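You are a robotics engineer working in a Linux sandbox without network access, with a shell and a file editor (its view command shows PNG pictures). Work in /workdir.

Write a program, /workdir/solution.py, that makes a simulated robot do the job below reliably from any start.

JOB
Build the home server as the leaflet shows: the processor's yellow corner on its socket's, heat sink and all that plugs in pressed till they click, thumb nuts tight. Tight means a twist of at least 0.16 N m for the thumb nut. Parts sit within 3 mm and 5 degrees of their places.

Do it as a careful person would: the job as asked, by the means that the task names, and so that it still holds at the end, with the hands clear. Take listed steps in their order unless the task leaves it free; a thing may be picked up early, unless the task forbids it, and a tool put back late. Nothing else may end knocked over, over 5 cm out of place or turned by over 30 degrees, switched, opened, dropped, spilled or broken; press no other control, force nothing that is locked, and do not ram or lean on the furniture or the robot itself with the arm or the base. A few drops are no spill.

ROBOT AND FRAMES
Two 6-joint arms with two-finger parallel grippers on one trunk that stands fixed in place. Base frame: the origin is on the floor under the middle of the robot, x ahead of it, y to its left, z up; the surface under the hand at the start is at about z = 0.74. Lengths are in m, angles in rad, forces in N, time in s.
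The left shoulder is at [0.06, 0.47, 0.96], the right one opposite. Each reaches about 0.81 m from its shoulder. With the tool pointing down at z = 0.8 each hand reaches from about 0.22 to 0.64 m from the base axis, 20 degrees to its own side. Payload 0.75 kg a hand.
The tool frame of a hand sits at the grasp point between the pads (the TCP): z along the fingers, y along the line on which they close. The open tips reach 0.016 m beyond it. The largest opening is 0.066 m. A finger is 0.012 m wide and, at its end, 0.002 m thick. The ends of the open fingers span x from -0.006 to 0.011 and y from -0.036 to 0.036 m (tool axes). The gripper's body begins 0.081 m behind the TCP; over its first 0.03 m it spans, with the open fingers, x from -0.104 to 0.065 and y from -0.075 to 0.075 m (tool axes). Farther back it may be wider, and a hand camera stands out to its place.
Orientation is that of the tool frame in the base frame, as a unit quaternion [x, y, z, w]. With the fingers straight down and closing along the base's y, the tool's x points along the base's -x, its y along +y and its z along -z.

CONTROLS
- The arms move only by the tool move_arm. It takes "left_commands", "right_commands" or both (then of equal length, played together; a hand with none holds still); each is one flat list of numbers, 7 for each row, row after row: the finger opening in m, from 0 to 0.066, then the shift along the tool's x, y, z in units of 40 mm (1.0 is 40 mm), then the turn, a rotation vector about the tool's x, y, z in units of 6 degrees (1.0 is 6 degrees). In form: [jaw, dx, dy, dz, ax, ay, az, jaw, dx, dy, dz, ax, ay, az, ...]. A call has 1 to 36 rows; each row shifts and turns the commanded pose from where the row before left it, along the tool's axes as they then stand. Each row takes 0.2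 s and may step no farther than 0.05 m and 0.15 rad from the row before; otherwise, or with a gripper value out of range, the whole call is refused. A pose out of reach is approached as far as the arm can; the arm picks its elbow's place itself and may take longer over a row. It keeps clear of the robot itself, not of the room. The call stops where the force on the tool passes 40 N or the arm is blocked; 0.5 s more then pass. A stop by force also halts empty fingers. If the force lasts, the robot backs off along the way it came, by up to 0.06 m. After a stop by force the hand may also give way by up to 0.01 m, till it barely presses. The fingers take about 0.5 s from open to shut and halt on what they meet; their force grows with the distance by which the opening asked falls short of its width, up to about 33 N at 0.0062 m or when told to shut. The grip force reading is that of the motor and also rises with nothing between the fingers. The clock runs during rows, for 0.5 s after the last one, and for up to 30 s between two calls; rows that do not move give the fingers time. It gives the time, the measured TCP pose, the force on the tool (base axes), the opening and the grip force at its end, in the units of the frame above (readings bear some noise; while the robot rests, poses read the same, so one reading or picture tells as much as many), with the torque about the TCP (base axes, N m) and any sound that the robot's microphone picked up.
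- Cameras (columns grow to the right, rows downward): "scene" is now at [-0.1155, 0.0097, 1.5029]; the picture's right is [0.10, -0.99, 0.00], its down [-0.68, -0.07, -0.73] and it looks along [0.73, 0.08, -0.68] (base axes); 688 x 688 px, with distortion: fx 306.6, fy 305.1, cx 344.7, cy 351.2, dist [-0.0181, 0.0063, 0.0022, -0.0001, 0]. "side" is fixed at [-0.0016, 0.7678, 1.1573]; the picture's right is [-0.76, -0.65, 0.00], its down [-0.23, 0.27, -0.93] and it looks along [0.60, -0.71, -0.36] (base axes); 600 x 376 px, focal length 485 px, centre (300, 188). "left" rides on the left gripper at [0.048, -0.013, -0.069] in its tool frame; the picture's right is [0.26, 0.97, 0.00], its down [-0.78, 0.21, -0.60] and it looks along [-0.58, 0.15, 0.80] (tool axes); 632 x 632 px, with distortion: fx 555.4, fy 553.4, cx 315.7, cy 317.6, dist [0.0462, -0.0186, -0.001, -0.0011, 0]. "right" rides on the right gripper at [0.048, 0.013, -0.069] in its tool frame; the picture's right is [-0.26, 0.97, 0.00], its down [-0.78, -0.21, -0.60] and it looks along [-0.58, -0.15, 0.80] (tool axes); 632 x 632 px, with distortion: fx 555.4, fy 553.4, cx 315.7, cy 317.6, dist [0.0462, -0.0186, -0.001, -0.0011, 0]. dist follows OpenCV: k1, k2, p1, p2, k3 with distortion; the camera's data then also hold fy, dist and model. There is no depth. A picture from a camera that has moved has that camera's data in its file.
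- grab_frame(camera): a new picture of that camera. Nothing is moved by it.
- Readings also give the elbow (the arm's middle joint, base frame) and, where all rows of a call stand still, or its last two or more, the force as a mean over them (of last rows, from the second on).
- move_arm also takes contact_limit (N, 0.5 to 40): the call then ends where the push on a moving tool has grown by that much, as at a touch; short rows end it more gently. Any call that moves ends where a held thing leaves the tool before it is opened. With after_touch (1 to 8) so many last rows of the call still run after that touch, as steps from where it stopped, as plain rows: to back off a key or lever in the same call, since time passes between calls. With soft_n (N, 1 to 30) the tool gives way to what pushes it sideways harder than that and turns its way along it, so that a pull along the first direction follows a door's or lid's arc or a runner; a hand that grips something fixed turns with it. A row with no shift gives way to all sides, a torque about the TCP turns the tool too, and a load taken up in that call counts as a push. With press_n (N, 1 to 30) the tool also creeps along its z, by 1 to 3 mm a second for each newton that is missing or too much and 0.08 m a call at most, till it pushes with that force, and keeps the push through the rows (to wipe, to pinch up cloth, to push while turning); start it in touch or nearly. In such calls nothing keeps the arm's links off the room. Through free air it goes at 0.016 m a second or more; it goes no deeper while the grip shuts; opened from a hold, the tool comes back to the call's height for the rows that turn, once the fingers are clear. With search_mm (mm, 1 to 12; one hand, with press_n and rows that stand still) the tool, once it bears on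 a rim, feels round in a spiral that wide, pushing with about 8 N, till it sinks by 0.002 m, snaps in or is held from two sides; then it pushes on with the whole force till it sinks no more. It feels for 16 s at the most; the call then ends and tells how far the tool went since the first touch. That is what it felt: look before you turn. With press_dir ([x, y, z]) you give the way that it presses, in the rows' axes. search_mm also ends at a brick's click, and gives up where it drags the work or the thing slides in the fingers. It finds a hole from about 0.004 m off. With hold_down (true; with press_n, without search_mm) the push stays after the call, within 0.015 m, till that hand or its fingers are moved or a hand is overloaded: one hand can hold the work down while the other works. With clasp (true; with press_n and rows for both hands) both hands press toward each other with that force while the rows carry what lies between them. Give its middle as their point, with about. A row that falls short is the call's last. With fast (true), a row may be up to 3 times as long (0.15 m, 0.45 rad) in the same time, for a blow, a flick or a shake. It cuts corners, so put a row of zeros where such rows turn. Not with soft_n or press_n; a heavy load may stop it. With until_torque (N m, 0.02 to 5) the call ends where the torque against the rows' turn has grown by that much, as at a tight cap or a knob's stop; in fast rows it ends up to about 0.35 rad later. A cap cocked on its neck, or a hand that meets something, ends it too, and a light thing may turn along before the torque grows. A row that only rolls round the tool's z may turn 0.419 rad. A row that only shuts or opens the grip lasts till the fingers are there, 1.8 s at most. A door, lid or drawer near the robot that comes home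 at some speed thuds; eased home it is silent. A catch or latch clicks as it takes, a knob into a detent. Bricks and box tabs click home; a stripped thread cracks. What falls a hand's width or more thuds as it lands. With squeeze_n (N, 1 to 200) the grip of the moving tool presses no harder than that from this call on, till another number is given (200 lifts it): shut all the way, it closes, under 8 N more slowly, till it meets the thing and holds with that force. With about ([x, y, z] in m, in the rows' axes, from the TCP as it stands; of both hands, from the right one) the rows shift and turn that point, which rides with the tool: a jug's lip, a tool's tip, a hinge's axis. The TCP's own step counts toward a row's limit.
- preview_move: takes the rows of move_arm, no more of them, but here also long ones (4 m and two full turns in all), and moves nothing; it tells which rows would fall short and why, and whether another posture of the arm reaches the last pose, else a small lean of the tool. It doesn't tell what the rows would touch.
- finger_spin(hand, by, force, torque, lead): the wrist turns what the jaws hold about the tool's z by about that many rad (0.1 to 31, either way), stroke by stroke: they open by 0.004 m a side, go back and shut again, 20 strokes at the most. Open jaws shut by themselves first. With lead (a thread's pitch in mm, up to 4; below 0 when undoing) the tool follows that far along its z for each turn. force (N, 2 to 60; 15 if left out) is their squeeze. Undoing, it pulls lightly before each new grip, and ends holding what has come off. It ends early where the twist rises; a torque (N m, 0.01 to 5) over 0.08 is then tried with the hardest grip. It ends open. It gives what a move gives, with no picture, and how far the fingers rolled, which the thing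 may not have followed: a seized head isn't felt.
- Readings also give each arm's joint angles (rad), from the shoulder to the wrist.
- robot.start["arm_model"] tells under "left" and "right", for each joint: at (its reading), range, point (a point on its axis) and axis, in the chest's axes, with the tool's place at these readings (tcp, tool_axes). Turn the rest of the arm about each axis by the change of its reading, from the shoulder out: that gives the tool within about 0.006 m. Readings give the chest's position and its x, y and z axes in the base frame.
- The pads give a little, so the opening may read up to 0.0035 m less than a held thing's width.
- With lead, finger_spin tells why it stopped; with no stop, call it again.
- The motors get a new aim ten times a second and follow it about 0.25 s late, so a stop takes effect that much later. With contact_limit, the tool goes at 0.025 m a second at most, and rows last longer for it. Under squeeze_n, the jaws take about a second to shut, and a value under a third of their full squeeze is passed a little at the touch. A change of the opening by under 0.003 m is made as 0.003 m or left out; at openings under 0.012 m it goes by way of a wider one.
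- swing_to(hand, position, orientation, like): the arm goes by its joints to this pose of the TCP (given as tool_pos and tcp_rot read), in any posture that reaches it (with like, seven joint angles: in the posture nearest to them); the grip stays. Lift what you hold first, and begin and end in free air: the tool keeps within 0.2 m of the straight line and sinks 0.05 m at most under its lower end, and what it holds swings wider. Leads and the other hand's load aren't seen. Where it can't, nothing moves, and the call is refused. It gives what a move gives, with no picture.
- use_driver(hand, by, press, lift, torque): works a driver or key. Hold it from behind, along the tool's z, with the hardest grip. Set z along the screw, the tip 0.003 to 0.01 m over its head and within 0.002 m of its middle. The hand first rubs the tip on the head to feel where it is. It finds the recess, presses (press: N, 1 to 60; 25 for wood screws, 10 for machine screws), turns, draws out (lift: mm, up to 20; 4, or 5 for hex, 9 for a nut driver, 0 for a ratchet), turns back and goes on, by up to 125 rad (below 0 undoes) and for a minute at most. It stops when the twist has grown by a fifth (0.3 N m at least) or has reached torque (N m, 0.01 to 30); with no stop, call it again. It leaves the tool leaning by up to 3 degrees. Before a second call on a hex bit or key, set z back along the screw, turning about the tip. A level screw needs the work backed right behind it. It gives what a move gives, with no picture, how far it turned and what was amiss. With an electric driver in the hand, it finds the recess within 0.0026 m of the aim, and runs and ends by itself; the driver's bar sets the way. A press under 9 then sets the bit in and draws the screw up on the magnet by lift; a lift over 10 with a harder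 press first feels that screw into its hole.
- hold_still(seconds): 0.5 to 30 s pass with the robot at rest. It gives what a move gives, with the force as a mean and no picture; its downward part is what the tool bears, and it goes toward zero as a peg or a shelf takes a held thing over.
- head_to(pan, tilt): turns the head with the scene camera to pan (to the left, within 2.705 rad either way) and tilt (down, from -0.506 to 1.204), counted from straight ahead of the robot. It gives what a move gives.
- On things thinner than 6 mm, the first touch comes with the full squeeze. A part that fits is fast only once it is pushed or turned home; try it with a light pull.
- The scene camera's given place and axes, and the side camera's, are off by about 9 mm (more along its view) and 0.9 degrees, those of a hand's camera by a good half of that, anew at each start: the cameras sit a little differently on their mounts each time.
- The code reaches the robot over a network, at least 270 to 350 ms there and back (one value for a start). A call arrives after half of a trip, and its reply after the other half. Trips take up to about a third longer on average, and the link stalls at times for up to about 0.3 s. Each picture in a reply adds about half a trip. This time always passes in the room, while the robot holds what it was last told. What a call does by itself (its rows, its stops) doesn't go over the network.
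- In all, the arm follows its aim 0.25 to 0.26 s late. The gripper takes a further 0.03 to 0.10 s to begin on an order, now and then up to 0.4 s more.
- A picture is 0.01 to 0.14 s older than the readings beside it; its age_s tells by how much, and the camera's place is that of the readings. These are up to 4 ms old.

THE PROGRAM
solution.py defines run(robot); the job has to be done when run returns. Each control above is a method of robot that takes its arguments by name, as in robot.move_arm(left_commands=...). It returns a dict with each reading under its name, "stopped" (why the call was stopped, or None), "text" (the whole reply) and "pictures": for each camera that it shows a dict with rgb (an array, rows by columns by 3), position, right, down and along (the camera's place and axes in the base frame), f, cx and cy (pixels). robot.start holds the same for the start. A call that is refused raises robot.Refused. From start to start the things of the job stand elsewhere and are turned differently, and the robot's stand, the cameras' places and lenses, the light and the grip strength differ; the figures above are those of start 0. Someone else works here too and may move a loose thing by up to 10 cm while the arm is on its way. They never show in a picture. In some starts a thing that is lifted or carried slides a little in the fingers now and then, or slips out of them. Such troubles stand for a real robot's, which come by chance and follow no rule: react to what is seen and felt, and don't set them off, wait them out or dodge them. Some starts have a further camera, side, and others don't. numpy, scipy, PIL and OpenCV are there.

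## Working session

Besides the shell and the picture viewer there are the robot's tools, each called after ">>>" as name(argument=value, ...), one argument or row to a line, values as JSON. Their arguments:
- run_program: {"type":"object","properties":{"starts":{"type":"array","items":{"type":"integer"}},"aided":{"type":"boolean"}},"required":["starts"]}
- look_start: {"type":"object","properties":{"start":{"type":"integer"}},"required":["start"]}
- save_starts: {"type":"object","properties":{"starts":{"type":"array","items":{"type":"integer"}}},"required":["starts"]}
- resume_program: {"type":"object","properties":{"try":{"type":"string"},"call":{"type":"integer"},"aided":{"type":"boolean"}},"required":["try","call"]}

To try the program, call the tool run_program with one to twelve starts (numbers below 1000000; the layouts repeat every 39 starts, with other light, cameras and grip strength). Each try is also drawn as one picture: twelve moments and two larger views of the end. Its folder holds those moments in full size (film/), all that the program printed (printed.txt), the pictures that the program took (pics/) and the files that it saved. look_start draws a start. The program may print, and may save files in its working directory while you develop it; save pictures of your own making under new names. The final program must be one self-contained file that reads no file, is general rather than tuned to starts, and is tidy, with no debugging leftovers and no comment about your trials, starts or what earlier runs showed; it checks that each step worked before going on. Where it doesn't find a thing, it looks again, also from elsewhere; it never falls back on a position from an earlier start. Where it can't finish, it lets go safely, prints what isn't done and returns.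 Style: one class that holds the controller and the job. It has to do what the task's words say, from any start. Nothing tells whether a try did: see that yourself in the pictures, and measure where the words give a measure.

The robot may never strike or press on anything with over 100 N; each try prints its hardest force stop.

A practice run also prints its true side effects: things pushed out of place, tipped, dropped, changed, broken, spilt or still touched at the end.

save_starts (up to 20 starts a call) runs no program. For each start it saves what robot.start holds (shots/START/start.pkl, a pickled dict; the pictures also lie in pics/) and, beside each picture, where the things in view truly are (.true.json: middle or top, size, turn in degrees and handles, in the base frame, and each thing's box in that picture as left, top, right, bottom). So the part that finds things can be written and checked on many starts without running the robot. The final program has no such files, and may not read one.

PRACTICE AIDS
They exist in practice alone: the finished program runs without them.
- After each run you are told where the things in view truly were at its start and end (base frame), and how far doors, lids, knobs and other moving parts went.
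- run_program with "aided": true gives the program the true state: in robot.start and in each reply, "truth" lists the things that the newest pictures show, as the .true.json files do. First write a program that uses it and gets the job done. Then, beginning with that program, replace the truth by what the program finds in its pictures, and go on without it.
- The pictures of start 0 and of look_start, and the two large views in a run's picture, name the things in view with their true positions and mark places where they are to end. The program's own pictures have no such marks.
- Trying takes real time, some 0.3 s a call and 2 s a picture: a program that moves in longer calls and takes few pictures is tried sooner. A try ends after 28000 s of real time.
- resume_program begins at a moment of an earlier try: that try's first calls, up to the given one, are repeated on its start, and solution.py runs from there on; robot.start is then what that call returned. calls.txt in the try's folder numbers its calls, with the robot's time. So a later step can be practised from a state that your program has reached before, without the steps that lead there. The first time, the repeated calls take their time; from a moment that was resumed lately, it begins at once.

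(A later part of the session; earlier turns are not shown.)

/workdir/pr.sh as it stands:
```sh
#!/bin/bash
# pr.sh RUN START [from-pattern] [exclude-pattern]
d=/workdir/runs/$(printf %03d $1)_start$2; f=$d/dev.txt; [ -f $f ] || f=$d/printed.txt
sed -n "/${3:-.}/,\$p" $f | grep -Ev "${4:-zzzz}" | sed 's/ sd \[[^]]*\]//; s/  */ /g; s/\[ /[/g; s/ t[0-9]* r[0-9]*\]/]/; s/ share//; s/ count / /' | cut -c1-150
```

>>> run_program(
  starts=[167,170,172,175,176,177,178,182,185,186,194,199],
)

```text
start 167: the program ran to its end; ended at 2427 s after 1066 calls; force stops 0; side effects: none; picture: runs/041_start167/film.png
truly, at the start (base frame, m): server chassis middle [0.499, -0.02, 0.81], turned -174.0 degrees; processor middle [0.5, 0.17, 0.758], turned -90.0 degrees; spacer tube middle [0.603, -0.196, 0.803], turned -91.0 degrees; spacer tube middle [0.602, -0.255, 0.803], turned -91.0 degrees; spacer tube middle [0.602, -0.315, 0.803], turned -91.0 degrees; spacer tube middle [0.601, -0.375, 0.803], turned -91.0 degrees; clear cover middle [0.454, -0.284, 0.771], turned -91.0 degrees; heat sink middle [0.4, 0.325, 0.759], turned -90.0 degrees; memory module middle [0.5, 0.35, 0.762], turned -90.0 degrees; memory module middle [0.5, 0.31, 0.762], turned -90.0 degrees; boot stick middle [0.595, 0.17, 0.765], turned -90.0 degrees; network card middle [0.5, 0.27, 0.775], turned -90.0 degrees; controller card middle [0.5, 0.23, 0.777], turned -90.0 degrees; red drive middle [0.595, 0.27, 0.797], turned -90.0 degrees; yellow drive middle [0.595, 0.35, 0.797], turned -90.0 degrees; blue drive middle [0.595, 0.23, 0.797], turned -90.0 degrees
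truly, at the end (base frame, m): server chassis middle [0.395, -0.007, 0.81], turned -93.0 degrees; processor middle [0.358, 0.047, 0.763], turned -93.0 degrees; spacer tube middle [0.483, 0.09, 0.807], turned -30.0 degrees; spacer tube middle [0.472, -0.114, 0.807], turned -110.0 degrees; spacer tube middle [0.319, 0.098, 0.807], turned -35.0 degrees; spacer tube middle [0.307, -0.105, 0.807], turned -21.0 degrees; clear cover middle [0.396, -0.007, 0.879], turned -93.0 degrees; heat sink middle [0.358, 0.047, 0.781], turned -93.0 degrees; memory module middle [0.354, -0.013, 0.774], turned -93.0 degrees; memory module middle [0.353, -0.04, 0.774], turned -93.0 degrees; boot stick middle [0.44, 0.066, 0.777], turned -93.0 degrees; network card middle [0.352, -0.069, 0.787], turned -94.0 degrees; controller card middle [0.432, -0.082, 0.789], turned -93.0 degrees; red drive middle [0.439, 0.035, 0.81], turned -93.0 degrees; yellow drive middle [0.437, 0.007, 0.81], turned -93.0 degrees; blue drive middle [0.435, -0.021, 0.81], turned -93.0 degrees
Trouble: the clear cover is not where it was
[690 t1480 r1287] REGROUP clear cover
The server is built.
[1066 t2426 r2050] end {'move_arm': 1337, 'grab_frame': 195} cpu 220

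start 170: the program ran to its end; ended at 2328 s after 1048 calls; force stops 0; side effects: none; picture: runs/041_start170/film.png
truly, at the start (base frame, m): server chassis middle [0.432, -0.067, 0.81], turned -85.0 degrees; processor middle [0.426, 0.121, 0.758], turned -91.0 degrees; spacer tube middle [0.555, -0.27, 0.803], turned -94.0 degrees; spacer tube middle [0.551, -0.33, 0.803], turned -94.0 degrees; spacer tube middle [0.547, -0.39, 0.803], turned -94.0 degrees; spacer tube middle [0.543, -0.45, 0.803], turned -94.0 degrees; clear cover middle [0.374, -0.416, 0.771], turned -90.0 degrees; heat sink middle [0.329, 0.278, 0.759], turned -91.0 degrees; memory module middle [0.429, 0.301, 0.762], turned -91.0 degrees; memory module middle [0.429, 0.261, 0.762], turned -91.0 degrees; boot stick middle [0.521, 0.12, 0.765], turned -91.0 degrees; network card middle [0.428, 0.221, 0.775], turned -91.0 degrees; controller card middle [0.427, 0.181, 0.777], turned -91.0 degrees; red drive middle [0.523, 0.22, 0.797], turned -91.0 degrees; yellow drive middle [0.524, 0.3, 0.797], turned -91.0 degrees; blue drive middle [0.522, 0.18, 0.797], turned -91.0 degrees
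truly, at the end (base frame, m): server chassis middle [0.363, -0.052, 0.81], turned -96.0 degrees; processor middle [0.328, 0.004, 0.763], turned -96.0 degrees; spacer tube middle [0.455, 0.041, 0.807], turned -10.0 degrees; spacer tube middle [0.434, -0.162, 0.807], turned -22.0 degrees; spacer tube middle [0.291, 0.057, 0.807], turned -5.0 degrees; spacer tube middle [0.271, -0.146, 0.807], turned -23.0 degrees; clear cover middle [0.362, -0.053, 0.879], turned -96.0 degrees; heat sink middle [0.328, 0.003, 0.781], turned -96.0 degrees; memory module middle [0.322, -0.056, 0.774], turned -96.0 degrees; memory module middle [0.319, -0.083, 0.774], turned -96.0 degrees; boot stick middle [0.411, 0.019, 0.777], turned -96.0 degrees; network card middle [0.316, -0.112, 0.787], turned -95.0 degrees; controller card middle [0.396, -0.128, 0.789], turned -96.0 degrees; red drive middle [0.408, -0.012, 0.81], turned -95.0 degrees; yellow drive middle [0.405, -0.039, 0.81], turned -96.0 degrees; blue drive middle [0.402, -0.067, 0.81], turned -96.0 degrees
[35 t112 r222] HUNT 12 clear cover True [-26.7 -65.3  -0.1  -0.1  -0.3   4.1]
Trouble: the grey drive has not clicked
[364 t758 r795] REGROUP grey drive
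   !call 1020 move_arm stopped in row 3 (right hand): the arm was blocked; the commanded pose is now the measured one
The server is built.
[1048 t2328 r2049] end {'move_arm': 1306, 'grab_frame': 208} cpu 234

start 172: the program ran to its end; ended at 2262 s after 1046 calls; force stops 0; side effects: none; picture: runs/041_start172/film.png
truly, at the start (base frame, m): server chassis middle [0.46, -0.017, 0.81], turned -97.0 degrees; processor middle [0.45, 0.17, 0.758], turned -90.0 degrees; spacer tube middle [0.526, -0.214, 0.803], turned -92.0 degrees; spacer tube middle [0.524, -0.274, 0.803], turned -92.0 degrees; spacer tube middle [0.522, -0.334, 0.803], turned -92.0 degrees; spacer tube middle [0.521, -0.394, 0.803], turned -92.0 degrees; clear cover middle [0.333, -0.318, 0.771], turned -104.0 degrees; heat sink middle [0.35, 0.325, 0.759], turned -90.0 degrees; memory module middle [0.45, 0.35, 0.762], turned -90.0 degrees; memory module middle [0.45, 0.31, 0.762], turned -90.0 degrees; boot stick middle [0.545, 0.17, 0.765], turned -90.0 degrees; network card middle [0.45, 0.27, 0.775], turned -90.0 degrees; controller card middle [0.45, 0.23, 0.777], turned -90.0 degrees; red drive middle [0.545, 0.27, 0.797], turned -90.0 degrees; yellow drive middle [0.545, 0.35, 0.797], turned -90.0 degrees; blue drive middle [0.545, 0.23, 0.797], turned -90.0 degrees
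truly, at the end (base frame, m): server chassis middle [0.361, 0.017, 0.81], turned -91.0 degrees; spacer tube middle [0.444, 0.118, 0.807], turned 25.0 degrees; spacer tube middle [0.442, -0.085, 0.807], turned -119.0 degrees; spacer tube middle [0.28, 0.12, 0.807], turned 86.0 degrees; spacer tube middle [0.278, -0.084, 0.807], turned -18.0 degrees; clear cover middle [0.361, 0.016, 0.879], turned 89.0 degrees; heat sink middle [0.322, 0.07, 0.781], turned -91.0 degrees; memory module middle [0.321, 0.01, 0.774], turned -91.0 degrees; memory module middle [0.321, -0.017, 0.774], turned -91.0 degrees; boot stick middle [0.403, 0.093, 0.777], turned -90.0 degrees; network card middle [0.32, -0.046, 0.787], turned -91.0 degrees; controller card middle [0.401, -0.055, 0.789], turned -91.0 degrees; red drive middle [0.403, 0.062, 0.81], turned -91.0 degrees; yellow drive middle [0.402, 0.034, 0.81], turned -91.0 degrees; blue drive middle [0.402, 0.006, 0.81], turned -91.0 degrees; silver drive middle [0.402, -0.022, 0.81], turned -91.0 degrees
[35 t116 r244] HUNT 12 clear cover True [-42.6 -18.7   0.3  -0.0  -0.2 -12.2]
The server is built.
[1046 t2262 r2023] end {'move_arm': 1253, 'grab_frame': 201} cpu 237

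start 175: the program ran to its end; ended at 2509 s after 1145 calls; force stops 0; side effects: none; picture: runs/041_start175/film.png
truly, at the start (base frame, m): server chassis middle [0.488, 0.024, 0.81], turned 14.0 degrees; processor middle [0.543, 0.228, 0.758], turned -84.0 degrees; spacer tube middle [0.628, -0.154, 0.803], turned -87.0 degrees; spacer tube middle [0.632, -0.214, 0.803], turned -87.0 degrees; spacer tube middle [0.635, -0.274, 0.803], turned -87.0 degrees; spacer tube middle [0.638, -0.334, 0.803], turned -87.0 degrees; clear cover middle [0.486, -0.252, 0.771], turned -87.0 degrees; heat sink middle [0.426, 0.371, 0.759], turned -84.0 degrees; memory module middle [0.523, 0.407, 0.762], turned -84.0 degrees; memory module middle [0.527, 0.367, 0.762], turned -84.0 degrees; boot stick middle [0.637, 0.239, 0.765], turned -84.0 degrees; network card middle [0.532, 0.328, 0.775], turned -84.0 degrees; controller card middle [0.536, 0.288, 0.777], turned -84.0 degrees; red drive middle [0.626, 0.338, 0.797], turned -84.0 degrees; yellow drive middle [0.617, 0.418, 0.797], turned -84.0 degrees; blue drive middle [0.63, 0.298, 0.797], turned -84.0 degrees
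truly, at the end (base frame, m): server chassis middle [0.444, 0.045, 0.81], turned -85.0 degrees; processor middle [0.4, 0.093, 0.763], turned -85.0 degrees; spacer tube middle [0.518, 0.154, 0.807], turned 12.0 degrees; spacer tube middle [0.535, -0.05, 0.807], turned -102.0 degrees; spacer tube middle [0.354, 0.139, 0.807], turned -43.0 degrees; spacer tube middle [0.371, -0.064, 0.807], turned -86.0 degrees; clear cover middle [0.444, 0.045, 0.879], turned -85.0 degrees; heat sink middle [0.4, 0.093, 0.781], turned -85.0 degrees; memory module middle [0.405, 0.033, 0.774], turned -85.0 degrees; memory module middle [0.407, 0.006, 0.774], turned -85.0 degrees; boot stick middle [0.478, 0.124, 0.777], turned -84.0 degrees; network card middle [0.41, -0.023, 0.787], turned -85.0 degrees; controller card middle [0.491, -0.023, 0.789], turned -85.0 degrees; red drive middle [0.481, 0.093, 0.81], turned -85.0 degrees; yellow drive middle [0.484, 0.065, 0.81], turned -85.0 degrees; blue drive middle [0.486, 0.037, 0.81], turned -85.0 degrees
   !call 993 move_arm stopped in row 5 (left hand): the arm was blocked; the commanded pose is now the measured one
The server is built.
[1145 t2508 r2141] end {'move_arm': 1391, 'grab_frame': 200} cpu 241

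start 176: the program ran to its end; ended at 2376 s after 1092 calls; force stops 0; side effects: none; picture: runs/041_start176/film.png
truly, at the start (base frame, m): server chassis middle [0.419, 0.035, 0.81], turned 13.0 degrees; processor middle [0.451, 0.224, 0.758], turned -88.0 degrees; spacer tube middle [0.553, -0.155, 0.803], turned -90.0 degrees; spacer tube middle [0.553, -0.215, 0.803], turned -90.0 degrees; spacer tube middle [0.553, -0.275, 0.803], turned -90.0 degrees; spacer tube middle [0.553, -0.335, 0.803], turned -90.0 degrees; clear cover middle [0.36, -0.296, 0.771], turned 92.0 degrees; heat sink middle [0.345, 0.374, 0.759], turned -88.0 degrees; memory module middle [0.443, 0.404, 0.762], turned -88.0 degrees; memory module middle [0.445, 0.364, 0.762], turned -88.0 degrees; boot stick middle [0.546, 0.228, 0.765], turned -88.0 degrees; network card middle [0.447, 0.324, 0.775], turned -88.0 degrees; controller card middle [0.449, 0.284, 0.777], turned -88.0 degrees; red drive middle [0.542, 0.328, 0.797], turned -88.0 degrees; yellow drive middle [0.538, 0.408, 0.797], turned -88.0 degrees; blue drive middle [0.544, 0.288, 0.797], turned -88.0 degrees
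truly, at the end (base frame, m): server chassis middle [0.358, 0.032, 0.81], turned -91.0 degrees; processor middle [0.319, 0.085, 0.763], turned -90.0 degrees; spacer tube middle [0.442, 0.133, 0.807], turned -25.0 degrees; spacer tube middle [0.439, -0.07, 0.807], turned -72.0 degrees; spacer tube middle [0.277, 0.136, 0.807], turned 2.0 degrees; spacer tube middle [0.275, -0.069, 0.807], turned -19.0 degrees; clear cover middle [0.359, 0.033, 0.879], turned 89.0 degrees; heat sink middle [0.319, 0.085, 0.781], turned -91.0 degrees; memory module middle [0.318, 0.025, 0.774], turned -91.0 degrees; memory module middle [0.318, -0.002, 0.774], turned -91.0 degrees; boot stick middle [0.4, 0.108, 0.777], turned -90.0 degrees; network card middle [0.318, -0.031, 0.787], turned -91.0 degrees; controller card middle [0.398, -0.04, 0.789], turned -91.0 degrees; red drive middle [0.4, 0.077, 0.81], turned -90.0 degrees; yellow drive middle [0.4, 0.049, 0.809], turned -91.0 degrees; blue drive middle [0.399, 0.021, 0.81], turned -91.0 degrees
[35 t108 r216] HUNT 12 clear cover True [-45.0 -50.8  -0.1   0.0  -0.3   2.3]
The server is built.
[1092 t2376 r2035] end {'move_arm': 1292, 'grab_frame': 197} cpu 239

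start 177: the program ran to its end; ended at 619 s after 286 calls; force stops 0; side effects: none; picture: runs/041_start177/film.png
truly, at the start (base frame, m): server chassis middle [0.542, 0.078, 0.81], turned -93.0 degrees; processor middle [0.55, 0.28, 0.758], turned -84.0 degrees; spacer tube middle [0.651, -0.114, 0.803], turned -92.0 degrees; spacer tube middle [0.649, -0.174, 0.803], turned -92.0 degrees; spacer tube middle [0.646, -0.234, 0.803], turned -92.0 degrees; spacer tube middle [0.644, -0.294, 0.803], turned -92.0 degrees; clear cover middle [0.5, -0.198, 0.771], turned -92.0 degrees; heat sink middle [0.434, 0.423, 0.759], turned -84.0 degrees; memory module middle [0.531, 0.459, 0.762], turned -84.0 degrees; memory module middle [0.535, 0.419, 0.762], turned -84.0 degrees; boot stick middle [0.644, 0.29, 0.765], turned -84.0 degrees; network card middle [0.539, 0.38, 0.775], turned -84.0 degrees; controller card middle [0.544, 0.34, 0.777], turned -84.0 degrees; red drive middle [0.634, 0.39, 0.797], turned -84.0 degrees; yellow drive middle [0.625, 0.469, 0.797], turned -84.0 degrees; blue drive middle [0.638, 0.35, 0.797], turned -84.0 degrees
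truly, at the end (base frame, m): server chassis middle [0.447, 0.08, 0.81], turned -90.0 degrees; processor middle [0.407, 0.131, 0.765], turned -88.0 degrees; spacer tube middle [0.651, -0.114, 0.803], turned -92.0 degrees; spacer tube middle [0.649, -0.174, 0.803], turned -92.0 degrees; spacer tube middle [0.646, -0.234, 0.803], turned -92.0 degrees; spacer tube middle [0.644, -0.294, 0.803], turned -92.0 degrees; clear cover middle [0.5, -0.198, 0.771], turned -92.0 degrees; heat sink middle [0.408, 0.132, 0.783], turned -90.0 degrees; memory module middle [0.531, 0.459, 0.762], turned -84.0 degrees; memory module middle [0.535, 0.419, 0.762], turned -84.0 degrees; boot stick middle [0.644, 0.29, 0.765], turned -84.0 degrees; network card middle [0.539, 0.38, 0.775], turned -84.0 degrees; controller card middle [0.544, 0.34, 0.777], turned -84.0 degrees; red drive middle [0.634, 0.39, 0.797], turned -84.0 degrees; yellow drive middle [0.625, 0.469, 0.797], turned -84.0 degrees; blue drive middle [0.638, 0.35, 0.797], turned -84.0 degrees
Trouble: the heat sink has not clicked
[119 t276 r320] REGROUP heat sink
Trouble: the heat sink has not clicked
[145 t329 r353] REGROUP heat sink
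Trouble: the heat sink has not clicked
[171 t382 r386] REGROUP heat sink
Trouble: the heat sink has not clicked
[198 t437 r426] REGROUP heat sink
Trouble: the heat sink has not clicked
[224 t491 r468] REGROUP heat sink
Trouble: the heat sink has not clicked
[255 t552 r509] REGROUP heat sink
Trouble: the heat sink has not clicked
Stopped: the heat sink could not be fitted. Not done: heat sink, first memory module, second memory module, controller card, network card, boot stick, grey drive, blue drive, yellow drive, red drive, far left spacer tube, near left spacer tube, far right spacer tube, near right spacer tube, clear cover, far right thumb nut, near right thumb nut, near left thumb nut, far left thumb nut.
[286 t619 r548] end {'move_arm': 248, 'grab_frame': 56} cpu 71

start 178: the program ran to its end; ended at 2273 s after 984 calls; force stops 0; side effects: none; picture: runs/041_start178/film.png
truly, at the start (base frame, m): server chassis middle [0.419, 0.032, 0.81], turned -173.0 degrees; processor middle [0.428, 0.233, 0.758], turned -96.0 degrees; spacer tube middle [0.556, -0.153, 0.803], turned -90.0 degrees; spacer tube middle [0.556, -0.213, 0.803], turned -90.0 degrees; spacer tube middle [0.556, -0.273, 0.803], turned -90.0 degrees; spacer tube middle [0.556, -0.333, 0.803], turned -90.0 degrees; clear cover middle [0.408, -0.243, 0.771], turned -90.0 degrees; heat sink middle [0.344, 0.397, 0.759], turned -96.0 degrees; memory module middle [0.446, 0.412, 0.762], turned -96.0 degrees; memory module middle [0.442, 0.372, 0.762], turned -96.0 degrees; boot stick middle [0.522, 0.223, 0.765], turned -96.0 degrees; network card middle [0.438, 0.332, 0.775], turned -96.0 degrees; controller card middle [0.434, 0.292, 0.777], turned -96.0 degrees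; red drive middle [0.532, 0.322, 0.797], turned -96.0 degrees; yellow drive middle [0.54, 0.402, 0.797], turned -96.0 degrees; blue drive middle [0.528, 0.283, 0.797], turned -96.0 degrees
truly, at the end (base frame, m): server chassis middle [0.363, 0.032, 0.81], turned -90.0 degrees; processor middle [0.322, 0.083, 0.763], turned -89.0 degrees; spacer tube middle [0.444, 0.134, 0.807], turned -28.0 degrees; spacer tube middle [0.445, -0.07, 0.807], turned -56.0 degrees; spacer tube middle [0.28, 0.133, 0.807], turned -106.0 degrees; spacer tube middle [0.282, -0.071, 0.807], turned -16.0 degrees; clear cover middle [0.362, 0.031, 0.879], turned -90.0 degrees; heat sink middle [0.322, 0.083, 0.781], turned -90.0 degrees; memory module middle [0.323, 0.023, 0.774], turned -90.0 degrees; memory module middle [0.323, -0.004, 0.774], turned -90.0 degrees; boot stick middle [0.403, 0.108, 0.777], turned -89.0 degrees; network card middle [0.323, -0.033, 0.787], turned -90.0 degrees; controller card middle [0.404, -0.04, 0.789], turned -90.0 degrees; red drive middle [0.404, 0.077, 0.81], turned -90.0 degrees; yellow drive middle [0.404, 0.049, 0.81], turned -90.0 degrees; blue drive middle [0.404, 0.021, 0.81], turned -90.0 degrees
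The server is built.
[984 t2273 r2027] end {'move_arm': 1277, 'grab_frame': 209} cpu 228

start 182: the program ran to its end; ended at 2083 s after 955 calls; force stops 0; side effects: none; picture: runs/041_start182/film.png
truly, at the start (base frame, m): server chassis middle [0.461, -0.026, 0.81], turned 7.0 degrees; processor middle [0.5, 0.17, 0.758], turned -90.0 degrees; spacer tube middle [0.604, -0.212, 0.803], turned -89.0 degrees; spacer tube middle [0.606, -0.272, 0.803], turned -89.0 degrees; spacer tube middle [0.607, -0.332, 0.803], turned -89.0 degrees; spacer tube middle [0.608, -0.392, 0.803], turned -89.0 degrees; clear cover middle [0.458, -0.305, 0.771], turned -89.0 degrees; heat sink middle [0.4, 0.325, 0.759], turned -90.0 degrees; memory module middle [0.5, 0.35, 0.762], turned -90.0 degrees; memory module middle [0.5, 0.31, 0.762], turned -90.0 degrees; boot stick middle [0.595, 0.17, 0.765], turned -90.0 degrees; network card middle [0.5, 0.27, 0.775], turned -90.0 degrees; controller card middle [0.5, 0.23, 0.777], turned -90.0 degrees; red drive middle [0.595, 0.27, 0.797], turned -90.0 degrees; yellow drive middle [0.595, 0.35, 0.797], turned -90.0 degrees; blue drive middle [0.595, 0.23, 0.797], turned -90.0 degrees
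truly, at the end (base frame, m): server chassis middle [0.397, -0.01, 0.81], turned -90.0 degrees; processor middle [0.356, 0.042, 0.763], turned -90.0 degrees; spacer tube middle [0.479, 0.092, 0.807], turned 36.0 degrees; spacer tube middle [0.48, -0.112, 0.807], turned -107.0 degrees; spacer tube middle [0.314, 0.091, 0.807], turned -1.0 degrees; spacer tube middle [0.316, -0.113, 0.807], turned 1.0 degrees; clear cover middle [0.396, -0.011, 0.881], turned -90.0 degrees; heat sink middle [0.357, 0.041, 0.781], turned -89.0 degrees; memory module middle [0.357, -0.019, 0.774], turned -90.0 degrees; memory module middle [0.357, -0.046, 0.774], turned -90.0 degrees; boot stick middle [0.437, 0.066, 0.777], turned -89.0 degrees; network card middle [0.357, -0.075, 0.787], turned -89.0 degrees; controller card middle [0.438, -0.082, 0.789], turned -89.0 degrees; red drive middle [0.438, 0.035, 0.81], turned -90.0 degrees; yellow drive middle [0.438, 0.007, 0.81], turned -90.0 degrees; blue drive middle [0.438, -0.021, 0.81], turned -90.0 degrees
The server is built.
[955 t2083 r1754] end {'move_arm': 1057, 'grab_frame': 192} cpu 211

start 185: the program ran to its end; ended at 1548 s after 706 calls; force stops 0; side effects: none; picture: runs/041_start185/film.png
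truly, at the start (base frame, m): server chassis middle [0.446, -0.021, 0.81], turned -85.0 degrees; processor middle [0.449, 0.172, 0.758], turned -89.0 degrees; spacer tube middle [0.547, -0.21, 0.803], turned -88.0 degrees; spacer tube middle [0.549, -0.27, 0.803], turned -88.0 degrees; spacer tube middle [0.551, -0.33, 0.803], turned -88.0 degrees; spacer tube middle [0.553, -0.39, 0.803], turned -88.0 degrees; clear cover middle [0.362, -0.327, 0.771], turned -86.0 degrees; heat sink middle [0.346, 0.325, 0.759], turned -89.0 degrees; memory module middle [0.445, 0.352, 0.762], turned -89.0 degrees; memory module middle [0.446, 0.312, 0.762], turned -89.0 degrees; boot stick middle [0.544, 0.174, 0.765], turned -89.0 degrees; network card middle [0.447, 0.272, 0.775], turned -89.0 degrees; controller card middle [0.448, 0.232, 0.777], turned -89.0 degrees; red drive middle [0.542, 0.274, 0.797], turned -89.0 degrees; yellow drive middle [0.54, 0.354, 0.797], turned -89.0 degrees; blue drive middle [0.543, 0.234, 0.797], turned -89.0 degrees
truly, at the end (base frame, m): server chassis middle [0.363, 0.016, 0.81], turned -90.0 degrees; processor middle [0.323, 0.068, 0.763], turned -90.0 degrees; spacer tube middle [0.445, 0.118, 0.807], turned -41.0 degrees; spacer tube middle [0.444, -0.087, 0.807], turned -109.0 degrees; spacer tube middle [0.281, 0.118, 0.807], turned 1.0 degrees; spacer tube middle [0.281, -0.086, 0.807], turned 0.0 degrees; clear cover middle [0.364, 0.016, 0.879], turned 90.0 degrees; heat sink middle [0.323, 0.068, 0.781], turned -90.0 degrees; memory module middle [0.322, 0.008, 0.774], turned -90.0 degrees; memory module middle [0.322, -0.019, 0.774], turned -90.0 degrees; boot stick middle [0.404, 0.092, 0.777], turned -90.0 degrees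; network card middle [0.322, -0.048, 0.787], turned -90.0 degrees; controller card middle [0.403, -0.056, 0.789], turned -90.0 degrees; red drive middle [0.404, 0.061, 0.81], turned -90.0 degrees; yellow drive middle [0.404, 0.033, 0.81], turned -90.0 degrees; blue drive middle [0.404, 0.005, 0.81], turned -90.0 degrees
[35 t104 r210] HUNT 12 clear cover True [-40.0 -23.4  -0.1  -0.1  -0.3   2.4]
   !call 636 move_arm stopped in row 6 (left hand): the held thing left the tool; the commanded pose is now the measured one
Trouble: the left hand was stopped on its way
[636 t1355 r1252] REGROUP far right thumb nut
Trouble: the fingers missed the far right thumb nut
[657 t1403 r1285] REGROUP far right thumb nut
Trouble: the left hand has no good grip on the far right thumb nut
[666 t1431 r1339] REGROUP far right thumb nut
Trouble: the left hand has no good grip on the far right thumb nut
[675 t1460 r1371] REGROUP far right thumb nut
Trouble: the left hand has no good grip on the far right thumb nut
[684 t1484 r1396] REGROUP far right thumb nut
Trouble: the left hand has no good grip on the far right thumb nut
[693 t1510 r1420] REGROUP far right thumb nut
Trouble: the left hand has no good grip on the far right thumb nut
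Stopped: the far right thumb nut could not be fitted. Not done: far right thumb nut, near right thumb nut, near left thumb nut, far left thumb nut.
[706 t1548 r1448] end {'move_arm': 692, 'grab_frame': 176} cpu 247

start 186: the program ran to its end; ended at 2392 s after 1045 calls; force stops 0; side effects: none; picture: runs/041_start186/film.png
truly, at the start (base frame, m): server chassis middle [0.515, -0.07, 0.81], turned -90.0 degrees; processor middle [0.5, 0.12, 0.758], turned -90.0 degrees; spacer tube middle [0.592, -0.244, 0.803], turned -90.0 degrees; spacer tube middle [0.592, -0.304, 0.803], turned -90.0 degrees; spacer tube middle [0.592, -0.364, 0.803], turned -90.0 degrees; spacer tube middle [0.593, -0.424, 0.803], turned -90.0 degrees; clear cover middle [0.431, -0.398, 0.771], turned 87.0 degrees; heat sink middle [0.4, 0.275, 0.759], turned -90.0 degrees; memory module middle [0.5, 0.3, 0.762], turned -90.0 degrees; memory module middle [0.5, 0.26, 0.762], turned -90.0 degrees; boot stick middle [0.595, 0.12, 0.765], turned -90.0 degrees; network card middle [0.5, 0.22, 0.775], turned -90.0 degrees; controller card middle [0.5, 0.18, 0.777], turned -90.0 degrees; red drive middle [0.595, 0.22, 0.797], turned -90.0 degrees; yellow drive middle [0.595, 0.3, 0.797], turned -90.0 degrees; blue drive middle [0.595, 0.18, 0.797], turned -90.0 degrees
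truly, at the end (base frame, m): server chassis middle [0.401, -0.047, 0.81], turned -93.0 degrees; processor middle [0.363, 0.007, 0.763], turned -93.0 degrees; spacer tube middle [0.487, 0.051, 0.807], turned 30.0 degrees; spacer tube middle [0.478, -0.153, 0.807], turned -95.0 degrees; spacer tube middle [0.323, 0.058, 0.807], turned -1.0 degrees; spacer tube middle [0.314, -0.145, 0.807], turned -3.0 degrees; clear cover middle [0.4, -0.048, 0.879], turned -93.0 degrees; heat sink middle [0.363, 0.007, 0.781], turned -93.0 degrees; memory module middle [0.36, -0.053, 0.774], turned -93.0 degrees; memory module middle [0.359, -0.08, 0.774], turned -93.0 degrees; boot stick middle [0.445, 0.027, 0.777], turned -93.0 degrees; network card middle [0.357, -0.109, 0.787], turned -93.0 degrees; controller card middle [0.438, -0.121, 0.789], turned -92.0 degrees; red drive middle [0.444, -0.004, 0.81], turned -92.0 degrees; yellow drive middle [0.443, -0.032, 0.809], turned -93.0 degrees; blue drive middle [0.441, -0.06, 0.81], turned -93.0 degrees
[35 t111 r231] HUNT 12 clear cover True [-12.4 -63.0   0.1  -0.1  -0.3  -2.9]
Trouble: the processor does not sit in its place
[104 t255 r345] REGROUP processor
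   !heard 421 pop
   !call 982 move_arm stopped in row 3 (right hand): the arm was blocked; the commanded pose is now the measured one
The server is built.
[1045 t2392 r2121] end {'move_arm': 1364, 'grab_frame': 206} cpu 240

start 194: the program ran to its end; ended at 2369 s after 1049 calls; force stops 0; side effects: none; picture: runs/041_start194/film.png
truly, at the start (base frame, m): server chassis middle [0.445, -0.125, 0.81], turned -86.0 degrees; processor middle [0.446, 0.073, 0.758], turned -91.0 degrees; spacer tube middle [0.555, -0.314, 0.803], turned -90.0 degrees; spacer tube middle [0.555, -0.374, 0.803], turned -90.0 degrees; spacer tube middle [0.555, -0.434, 0.803], turned -90.0 degrees; spacer tube middle [0.555, -0.494, 0.803], turned -90.0 degrees; clear cover middle [0.392, -0.428, 0.771], turned -90.0 degrees; heat sink middle [0.348, 0.229, 0.759], turned -91.0 degrees; memory module middle [0.448, 0.253, 0.762], turned -91.0 degrees; memory module middle [0.448, 0.213, 0.762], turned -91.0 degrees; boot stick middle [0.541, 0.072, 0.765], turned -91.0 degrees; network card middle [0.447, 0.173, 0.775], turned -91.0 degrees; controller card middle [0.447, 0.133, 0.777], turned -91.0 degrees; red drive middle [0.542, 0.172, 0.797], turned -91.0 degrees; yellow drive middle [0.543, 0.252, 0.797], turned -91.0 degrees; blue drive middle [0.542, 0.132, 0.797], turned -91.0 degrees
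truly, at the end (base frame, m): server chassis middle [0.363, -0.117, 0.81], turned -91.0 degrees; spacer tube middle [0.447, -0.017, 0.807], turned 14.0 degrees; spacer tube middle [0.443, -0.221, 0.807], turned -92.0 degrees; spacer tube middle [0.283, -0.014, 0.807], turned 107.0 degrees; spacer tube middle [0.279, -0.218, 0.807], turned -1.0 degrees; clear cover middle [0.363, -0.118, 0.879], turned 89.0 degrees; heat sink middle [0.324, -0.064, 0.781], turned -91.0 degrees; memory module middle [0.323, -0.124, 0.774], turned -91.0 degrees; memory module middle [0.322, -0.151, 0.774], turned -91.0 degrees; boot stick middle [0.405, -0.042, 0.777], turned -91.0 degrees; network card middle [0.321, -0.18, 0.787], turned -91.0 degrees; controller card middle [0.402, -0.19, 0.789], turned -91.0 degrees; red drive middle [0.405, -0.073, 0.81], turned -91.0 degrees; yellow drive middle [0.404, -0.101, 0.81], turned -91.0 degrees; blue drive middle [0.403, -0.129, 0.81], turned -91.0 degrees; silver drive middle [0.403, -0.157, 0.81], turned -91.0 degrees
[35 t109 r215] HUNT 12 clear cover True [-15.1 -23.9  -0.1  -0.1  -0.3  -0.3]
The server is built.
[1049 t2369 r2059] end {'move_arm': 1325, 'grab_frame': 199} cpu 233

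start 199: the program ran to its end; ended at 2148 s after 945 calls; force stops 0; side effects: none; picture: runs/041_start199/film.png
truly, at the start (base frame, m): server chassis middle [0.465, 0.086, 0.81], turned -86.0 degrees; processor middle [0.442, 0.283, 0.758], turned -87.0 degrees; spacer tube middle [0.559, -0.092, 0.803], turned -90.0 degrees; spacer tube middle [0.559, -0.152, 0.803], turned -90.0 degrees; spacer tube middle [0.559, -0.212, 0.803], turned -90.0 degrees; spacer tube middle [0.559, -0.272, 0.803], turned -90.0 degrees; clear cover middle [0.411, -0.182, 0.771], turned -90.0 degrees; heat sink middle [0.334, 0.432, 0.759], turned -87.0 degrees; memory module middle [0.432, 0.462, 0.762], turned -87.0 degrees; memory module middle [0.434, 0.422, 0.762], turned -87.0 degrees; boot stick middle [0.537, 0.288, 0.765], turned -87.0 degrees; network card middle [0.436, 0.382, 0.775], turned -87.0 degrees; controller card middle [0.439, 0.343, 0.777], turned -87.0 degrees; red drive middle [0.531, 0.388, 0.797], turned -87.0 degrees; yellow drive middle [0.527, 0.468, 0.797], turned -87.0 degrees; blue drive middle [0.534, 0.348, 0.797], turned -87.0 degrees
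truly, at the end (base frame, m): server chassis middle [0.367, 0.084, 0.81], turned -88.0 degrees; processor middle [0.325, 0.134, 0.763], turned -88.0 degrees; spacer tube middle [0.446, 0.188, 0.807], turned 10.0 degrees; spacer tube middle [0.452, -0.016, 0.807], turned -23.0 degrees; spacer tube middle [0.281, 0.183, 0.807], turned -174.0 degrees; spacer tube middle [0.287, -0.021, 0.807], turned -23.0 degrees; clear cover middle [0.367, 0.083, 0.88], turned 92.0 degrees; heat sink middle [0.325, 0.135, 0.781], turned -88.0 degrees; memory module middle [0.327, 0.075, 0.774], turned -88.0 degrees; memory module middle [0.327, 0.048, 0.774], turned -88.0 degrees; boot stick middle [0.406, 0.161, 0.777], turned -88.0 degrees; network card middle [0.328, 0.019, 0.787], turned -88.0 degrees; controller card middle [0.41, 0.013, 0.789], turned -89.0 degrees; red drive middle [0.406, 0.13, 0.81], turned -88.0 degrees; yellow drive middle [0.407, 0.102, 0.81], turned -89.0 degrees; blue drive middle [0.408, 0.074, 0.81], turned -88.0 degrees
The server is built.
[945 t2148 r1896] end {'move_arm': 1198, 'grab_frame': 191} cpu 221
```

```bash
cd /workdir && ./pr.sh 41 177 "GRIP left processor" haul | sed -n '1,/REGROUP/p' | head -70; grep -h "SITS processor" runs/04*/dev.txt | cut -c1-100
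```

```text
[62] GRIP left processor merit -1.18 [-3.0 0.0 13.0] tilt 0
[64] pic 16 left parts tray 0.78 274 move [-0.5 0.9 0.1 0.2 0.0 -0.0]
[64] pic 16 left processor 0.74 83 move [-0.1 -0.0 -0.1 -0.0 -0.0 -0.1]
[65] settle 1 [4.7 -0.8 -17.8 -0.4 -0.8 -0.0] -> [0.2 0.3 -0.8 -0.2 -0.2 -0.1]
[68] settle 2 [0.5 1.6 -3.6 0.2 0.1 -0.2] -> [0.1 -0.4 0.5 -0.0 0.3 -0.0]
[72] pic 17 right chassis 0.76 544 move [-0.9 -0.9 -0.1 0.1 -0.0 -0.2]
[74] pic 18 left chassis 0.71 72 move [0.2 0.1 0.3 0.0 -0.0 0.0]
[74] pic 18 left processor 0.91 71 move [-0.9 0.4 0.2 0.1 0.2 -0.1]
[74] pic 18 left processor 0.92 71 move [-0.9 0.4 0.1 0.0 0.4 -0.1]
[74] pic 18 left processor 0.92 71 move [-0.9 0.4 0.1 0.0 0.4 -0.1]
[77] settle 3 [1.2 -2.1 -3.6 -0.4 -0.3 0.1] -> [0.1 -0.4 -1.2 0.5 0.0 0.0]
[78] pic 19 left chassis 0.70 70 move [0.1 0.1 -0.0 0.0 -0.0 -0.0]
[78] pic 19 left processor 0.91 70 move [-0.1 0.1 -0.1 0.0 0.1 -0.1]
[78] pic 19 left processor 0.92 71 move [-0.1 0.1 -0.2 0.0 0.3 -0.1]
[78] pic 19 left processor 0.92 71 move [-0.1 0.1 -0.2 0.0 0.3 -0.1]
[82] settle 4 [-0.1 0.5 -3.8 0.5 0.1 0.2] -> [0.1 0.3 0.2 0.1 -0.6 -0.1]
[83] bear [0. 0. 0.] F [-5.7 5.1 2.9] [0.9 0.4 6.6 -0.5 -0.2 0.1] gap 34.7
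[86] pic 20 left chassis 0.67 138 move [0.0 0.1 0.1 0.0 -0.0 -0.0]
[86] pic 20 left processor 0.80 85 move [1.3 0.1 -0.2 -0.4 -1.1 1.2]
[86] SITS processor True [1.2 0.1 -0.2 -0.4 -1.1 1.2]
[86] MARK install heat sink
[86] GRIP left heat sink merit 0.95 [3.0 0.0 28.0] tilt 0
[89] pic 21 left parts tray 0.81 376 move [0.6 -0.6 -0.2 0.0 -0.1 0.1]
[89] pic 21 left heat sink 0.88 208 move [0.1 -0.1 -0.3 -0.0 -0.0 0.0]
[91] settle 2 [-4.2 -1.5 -33.3 -0.5 0.8 0.2] -> [0.7 -0.8 0.6 -0.1 0.3 -0.2]
[92] settle 0 [0.7 -0.9 -0.6 -0.2 -0.1 -0.1] -> [0.7 -0.9 -0.6 -0.2 -0.1 -0.1]
[96] pic 22 right chassis 0.75 549 move [-0.1 0.4 -0.2 0.0 -0.0 -0.1]
[98] pic 23 left chassis 0.82 291 move [0.8 0.2 0.8 -0.0 -0.0 0.1]
[98] pic 23 left heat sink 0.74 222 move [-0.7 -0.2 -0.1 -0.0 -0.0 -0.3]
[98] pic 23 left heat sink 0.74 223 move [-0.7 -0.2 -0.1 -0.0 -0.0 -0.3]
[98] pic 23 left heat sink 0.74 223 move [-0.7 -0.2 -0.1 -0.0 -0.0 -0.3]
[100] settle 2 [-1.0 -0.7 -9.8 0.4 0.1 0.3] -> [-1.1 0.2 1.6 0.6 -0.1 -0.1]
[101] pic 24 left chassis 0.81 289 move [0.0 0.0 0.2 -0.0 0.0 0.0]
[101] pic 24 left heat sink 0.72 213 move [-0.0 -0.1 0.0 -0.1 -0.0 -0.0]
[101] pic 24 left heat sink 0.72 213 move [0.0 -0.1 -0.0 -0.1 -0.1 -0.0]
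[101] pic 24 left heat sink 0.72 212 move [0.0 -0.1 -0.0 -0.1 -0.1 -0.0]
[106] settle 5 [-1.7 0.1 -1.1 0.7 -0.1 -0.1] -> [0.3 0.7 0.3 0.2 -0.0 0.0]
[107] bear [0. 0. 0.] F [-3.3 4.3 3.8] [0.7 -0.3 10.7 0.0 -0.0 0.0] gap 49.6
[108] bear [-0. -0. -4.] F [2.3 -0.7 6.8] [0.7 -0.4 10.6 0.3 0.2 -0.0] gap 49.6
[109] bear [2. 0. -4.] F [-2.9 1.7 -0.4] [-0.6 -1.3 5.7 -0.3 0.1 0.0] gap 49.6
[110] bear [-0. -0. -10.] F [0.9 -1.6 7.7] [-0.5 -1.0 2.3 -0.1 0.1 -0.1] gap 49.6
[111] bear [-0. -0. -18.] F [2.3 -3.2 18.5] [-0.2 -0.5 1.4 -0.0 -0.0 -0.0] gap 49.6
[112] bear [-0. -0. -25.] F [-0.5 -0.1 24.3] [-0.3 -0.5 0.9 -0.0 -0.0 -0.1] gap 49.6
[113] bear [3. 0. -25.] F [-1.1 0.5 26.6] [-0.8 -0.3 -0.2 0.0 -0.0 0.0] gap 49.6
[114] bear [-0. -0. -31.] F [2.6 -3.6 30.4] [-0.5 -0.3 -1.2 0.2 -0.2 -0.0] gap 49.6
[115] bear [-0. -0. -31.] F [2.7 -4.4 30.5] [-0.9 -0.6 -2.1 0.2 -0.3 0.0] gap 49.6
[119] pic 25 right chassis 0.75 474 move [-0.1 0.3 0.0 0.1 0.0 -0.0]
[119] pic 25 right heat sink 0.70 146 move [-0.2 -0.1 1.6 -0.0 0.3 -0.1]
[119] SITS heat sink True [-0.2 -0.1 1.6 -0.0 0.3 -0.1]
Trouble: the heat sink has not clicked
[119] REGROUP heat sink
[90 t246 r398] SITS processor True [-0.1 -0.0 -0.1  0.0  0.0 -0.2]
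[105 t264 r423] SITS processor True [-0.2  0.1  0.2  0.0  0.1  0.4]
[84 t237 r412] SITS processor True [-0.0 -0.2 -0.2  0.1  0.2  0.4]
[87 t240 r415] SITS processor True [-0.1 -0.0  0.1 -0.1 -0.0  0.2]
[96 t248 r407] SITS processor True [-0.2 -0.0  0.2  0.1  0.1 -0.2]
[111 t282 r473] SITS processor True [ 0.1 -0.3  0.2  0.1  0.1 -0.2]
[83 t234 r371] SITS processor True [-0.0 -0.4 -0.2 -0.0  0.1  0.2]
[98 t252 r428] SITS processor True [-0.1  0.3  0.1 -0.0  0.1  0.1]
[205 t482 r629] SITS processor True [-0.1 -0.2 -0.1 -0.0  0.2  0.1]
[90 t224 r346] SITS processor True [-0.0 -0.2 -0.3 -0.0  0.1 -0.1]
[226 t514 r637] SITS processor True [-0.3  0.1  0.0 -0.1  0.1 -0.3]
[173 t394 r377] SITS processor True [-0.6 -0.3  0.1 -0.0 -0.1 -0.1]
[104 t260 r340] SITS processor True [ 0.0  0.2 -0.2 -0.1  0.1 -0.3]
[128 t291 r379] SITS processor True [ 0.1 -0.3 -0.0  0.0  0.2 -0.2]
[193 t436 r432] SITS processor True [0.1 0.1 0.2 0.0 0.1 0.2]
[167 t387 r417] SITS processor True [-0.4  0.1  0.2  0.0  0.1  0.2]
[86 t205 r259] SITS processor True [ 1.2  0.1 -0.2 -0.4 -1.1  1.2]
[162 t384 r410] SITS processor True [ 0.5 -0.1 -0.2  0.0 -0.0  0.2]
[167 t375 r381] SITS processor True [-0.0 -0.2 -0.2 -0.1  0.1 -0.3]
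[106 t249 r319] SITS processor True [-0.1 -0.1 -0.2 -0.0  0.1 -0.0]
[103 t255 r344] SITS processor False [-1.2 -0.4  3.1  0.3  1.0  0.5]
[104 t255 r345] SITS processor False [-1.4 -0.4  3.0  0.5  1.6  0.6]
[136 t319 r384] SITS processor True [-0.2  0.3  0.2 -0.0 -0.1 -0.0]
[128 t294 r366] SITS processor True [-0.1 -0.0  0.1 -0.0  0.2 -0.1]
[115 t267 r322] SITS processor True [ 0.2  0.2 -0.1  0.0 -0.0 -0.4]
```

```bash
cd /workdir && ./pr.sh 41 185 "MARK install far right thumb" "haul|chassis" | head -50
```

```text
[626] MARK install far right thumb nut
[627] GRIP left far right thumb nut merit 0.84 [0.1 -0.0 20.3] tilt 16
[629] pic 132 left parts tray 0.77 90 move [-1.0 1.2 -0.4 -0.0 0.0 0.1]
[629] pic 132 left far right thumb nut 0.83 80 move [0.0 0.1 -0.0 0.0 0.0 0.0]
[631] settle 2 [-1.9 -3.6 -24.8 -0.3 0.0 0.6] -> [-0.0 -0.3 0.8 1.1 -0.3 0.0]
[633] settle 1 [-1.9 0.5 -4.3 0.3 0.3 -0.1] -> [-0.5 1.0 0.3 0.4 -0.1 0.3]
 !call 636 move_arm stopped in row 6 (left hand): the held thing left the tool; the commanded pose is now the measured one
Trouble: the left hand was stopped on its way
[636] REGROUP far right thumb nut
[636] MARK regroup
[647] pic 135 left parts tray 0.68 198 move [0.1 -0.3 0.0 0.0 -0.0 -0.1]
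[647] pic 135 left far right thumb nut 0.79 84 move [-10.7 -1.8 -1.7 0.0 -0.5 -0.0]
[647] MARK install far right thumb nut
[647] GRIP left far right thumb nut merit -1.18 [0.0 0.0 19.0] tilt 0
[649] pic 136 left parts tray 0.81 43 move [0.4 -0.4 -0.0 0.0 -0.0 0.1]
[649] pic 136 left far right thumb nut 0.02 1 move [-0.1 -0.2 0.5 -0.0 0.0 -0.0]
[649] pic 136 left far right thumb nut 0.04 3 move [3.9 0.8 -0.2 -0.0 -0.0 -0.0]
[651] settle 2 [1.0 0.1 -28.4 0.4 -0.2 -0.3] -> [1.1 -1.1 0.4 -0.5 -1.1 0.0]
[655] settle 3 [-0.9 1.4 -5.0 0.3 0.1 -0.0] -> [0.2 -0.2 0.2 -0.1 0.3 -0.0]
Trouble: the fingers missed the far right thumb nut
[657] REGROUP far right thumb nut
[657] MARK regroup
[666] pic 139 left parts tray 0.67 203 move [-0.2 0.1 -0.1 0.0 -0.0 -0.1]
[666] pic 139 left far right thumb nut 0.01 0 move [0.0 -0.0 0.0 0.0 0.0 0.0]
[666] pic 139 left far right thumb nut 0.75 81 move [17.3 25.1 0.2 -0.1 0.1 0.0]
[666] MARK install far right thumb nut
[666] GRIP left far right thumb nut merit -2.10 [0.0 0.0 19.0] tilt 0
Trouble: the left hand has no good grip on the far right thumb nut
[666] REGROUP far right thumb nut
[666] MARK regroup
[675] pic 142 left parts tray 0.66 187 move [0.0 -0.2 -0.2 -0.0 -0.0 -0.1]
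[675] pic 142 left far right thumb nut 0.73 78 move [-0.0 -0.1 0.2 0.0 0.0 0.0]
[675] MARK install far right thumb nut
[675] GRIP left far right thumb nut merit -2.05 [0.0 0.0 19.0] tilt 0
Trouble: the left hand has no good grip on the far right thumb nut
[675] REGROUP far right thumb nut
[675] MARK regroup
[684] pic 145 left parts tray 0.66 183 move [0.1 -0.1 -0.1 -0.0 -0.0 -0.0]
[684] pic 145 left far right thumb nut 0.72 77 move [-0.0 -0.1 0.1 -0.0 0.1 0.0]
[684] MARK install far right thumb nut
[684] GRIP left far right thumb nut merit -2.04 [0.0 0.0 19.0] tilt 0
Trouble: the left hand has no good grip on the far right thumb nut
[684] REGROUP far right thumb nut
[684] MARK regroup
[693] pic 148 left parts tray 0.67 189 move [0.2 0.4 0.1 0.0 -0.0 -0.0]
[693] pic 148 left far right thumb nut 0.72 77 move [-0.0 0.0 -0.1 -0.0 0.0 -0.0]
[693] MARK install far right thumb nut
[693] GRIP left far right thumb nut merit -2.06 [0.0 0.0 19.0] tilt 0
Trouble: the left hand has no good grip on the far right thumb nut
[693] REGROUP far right thumb nut
```

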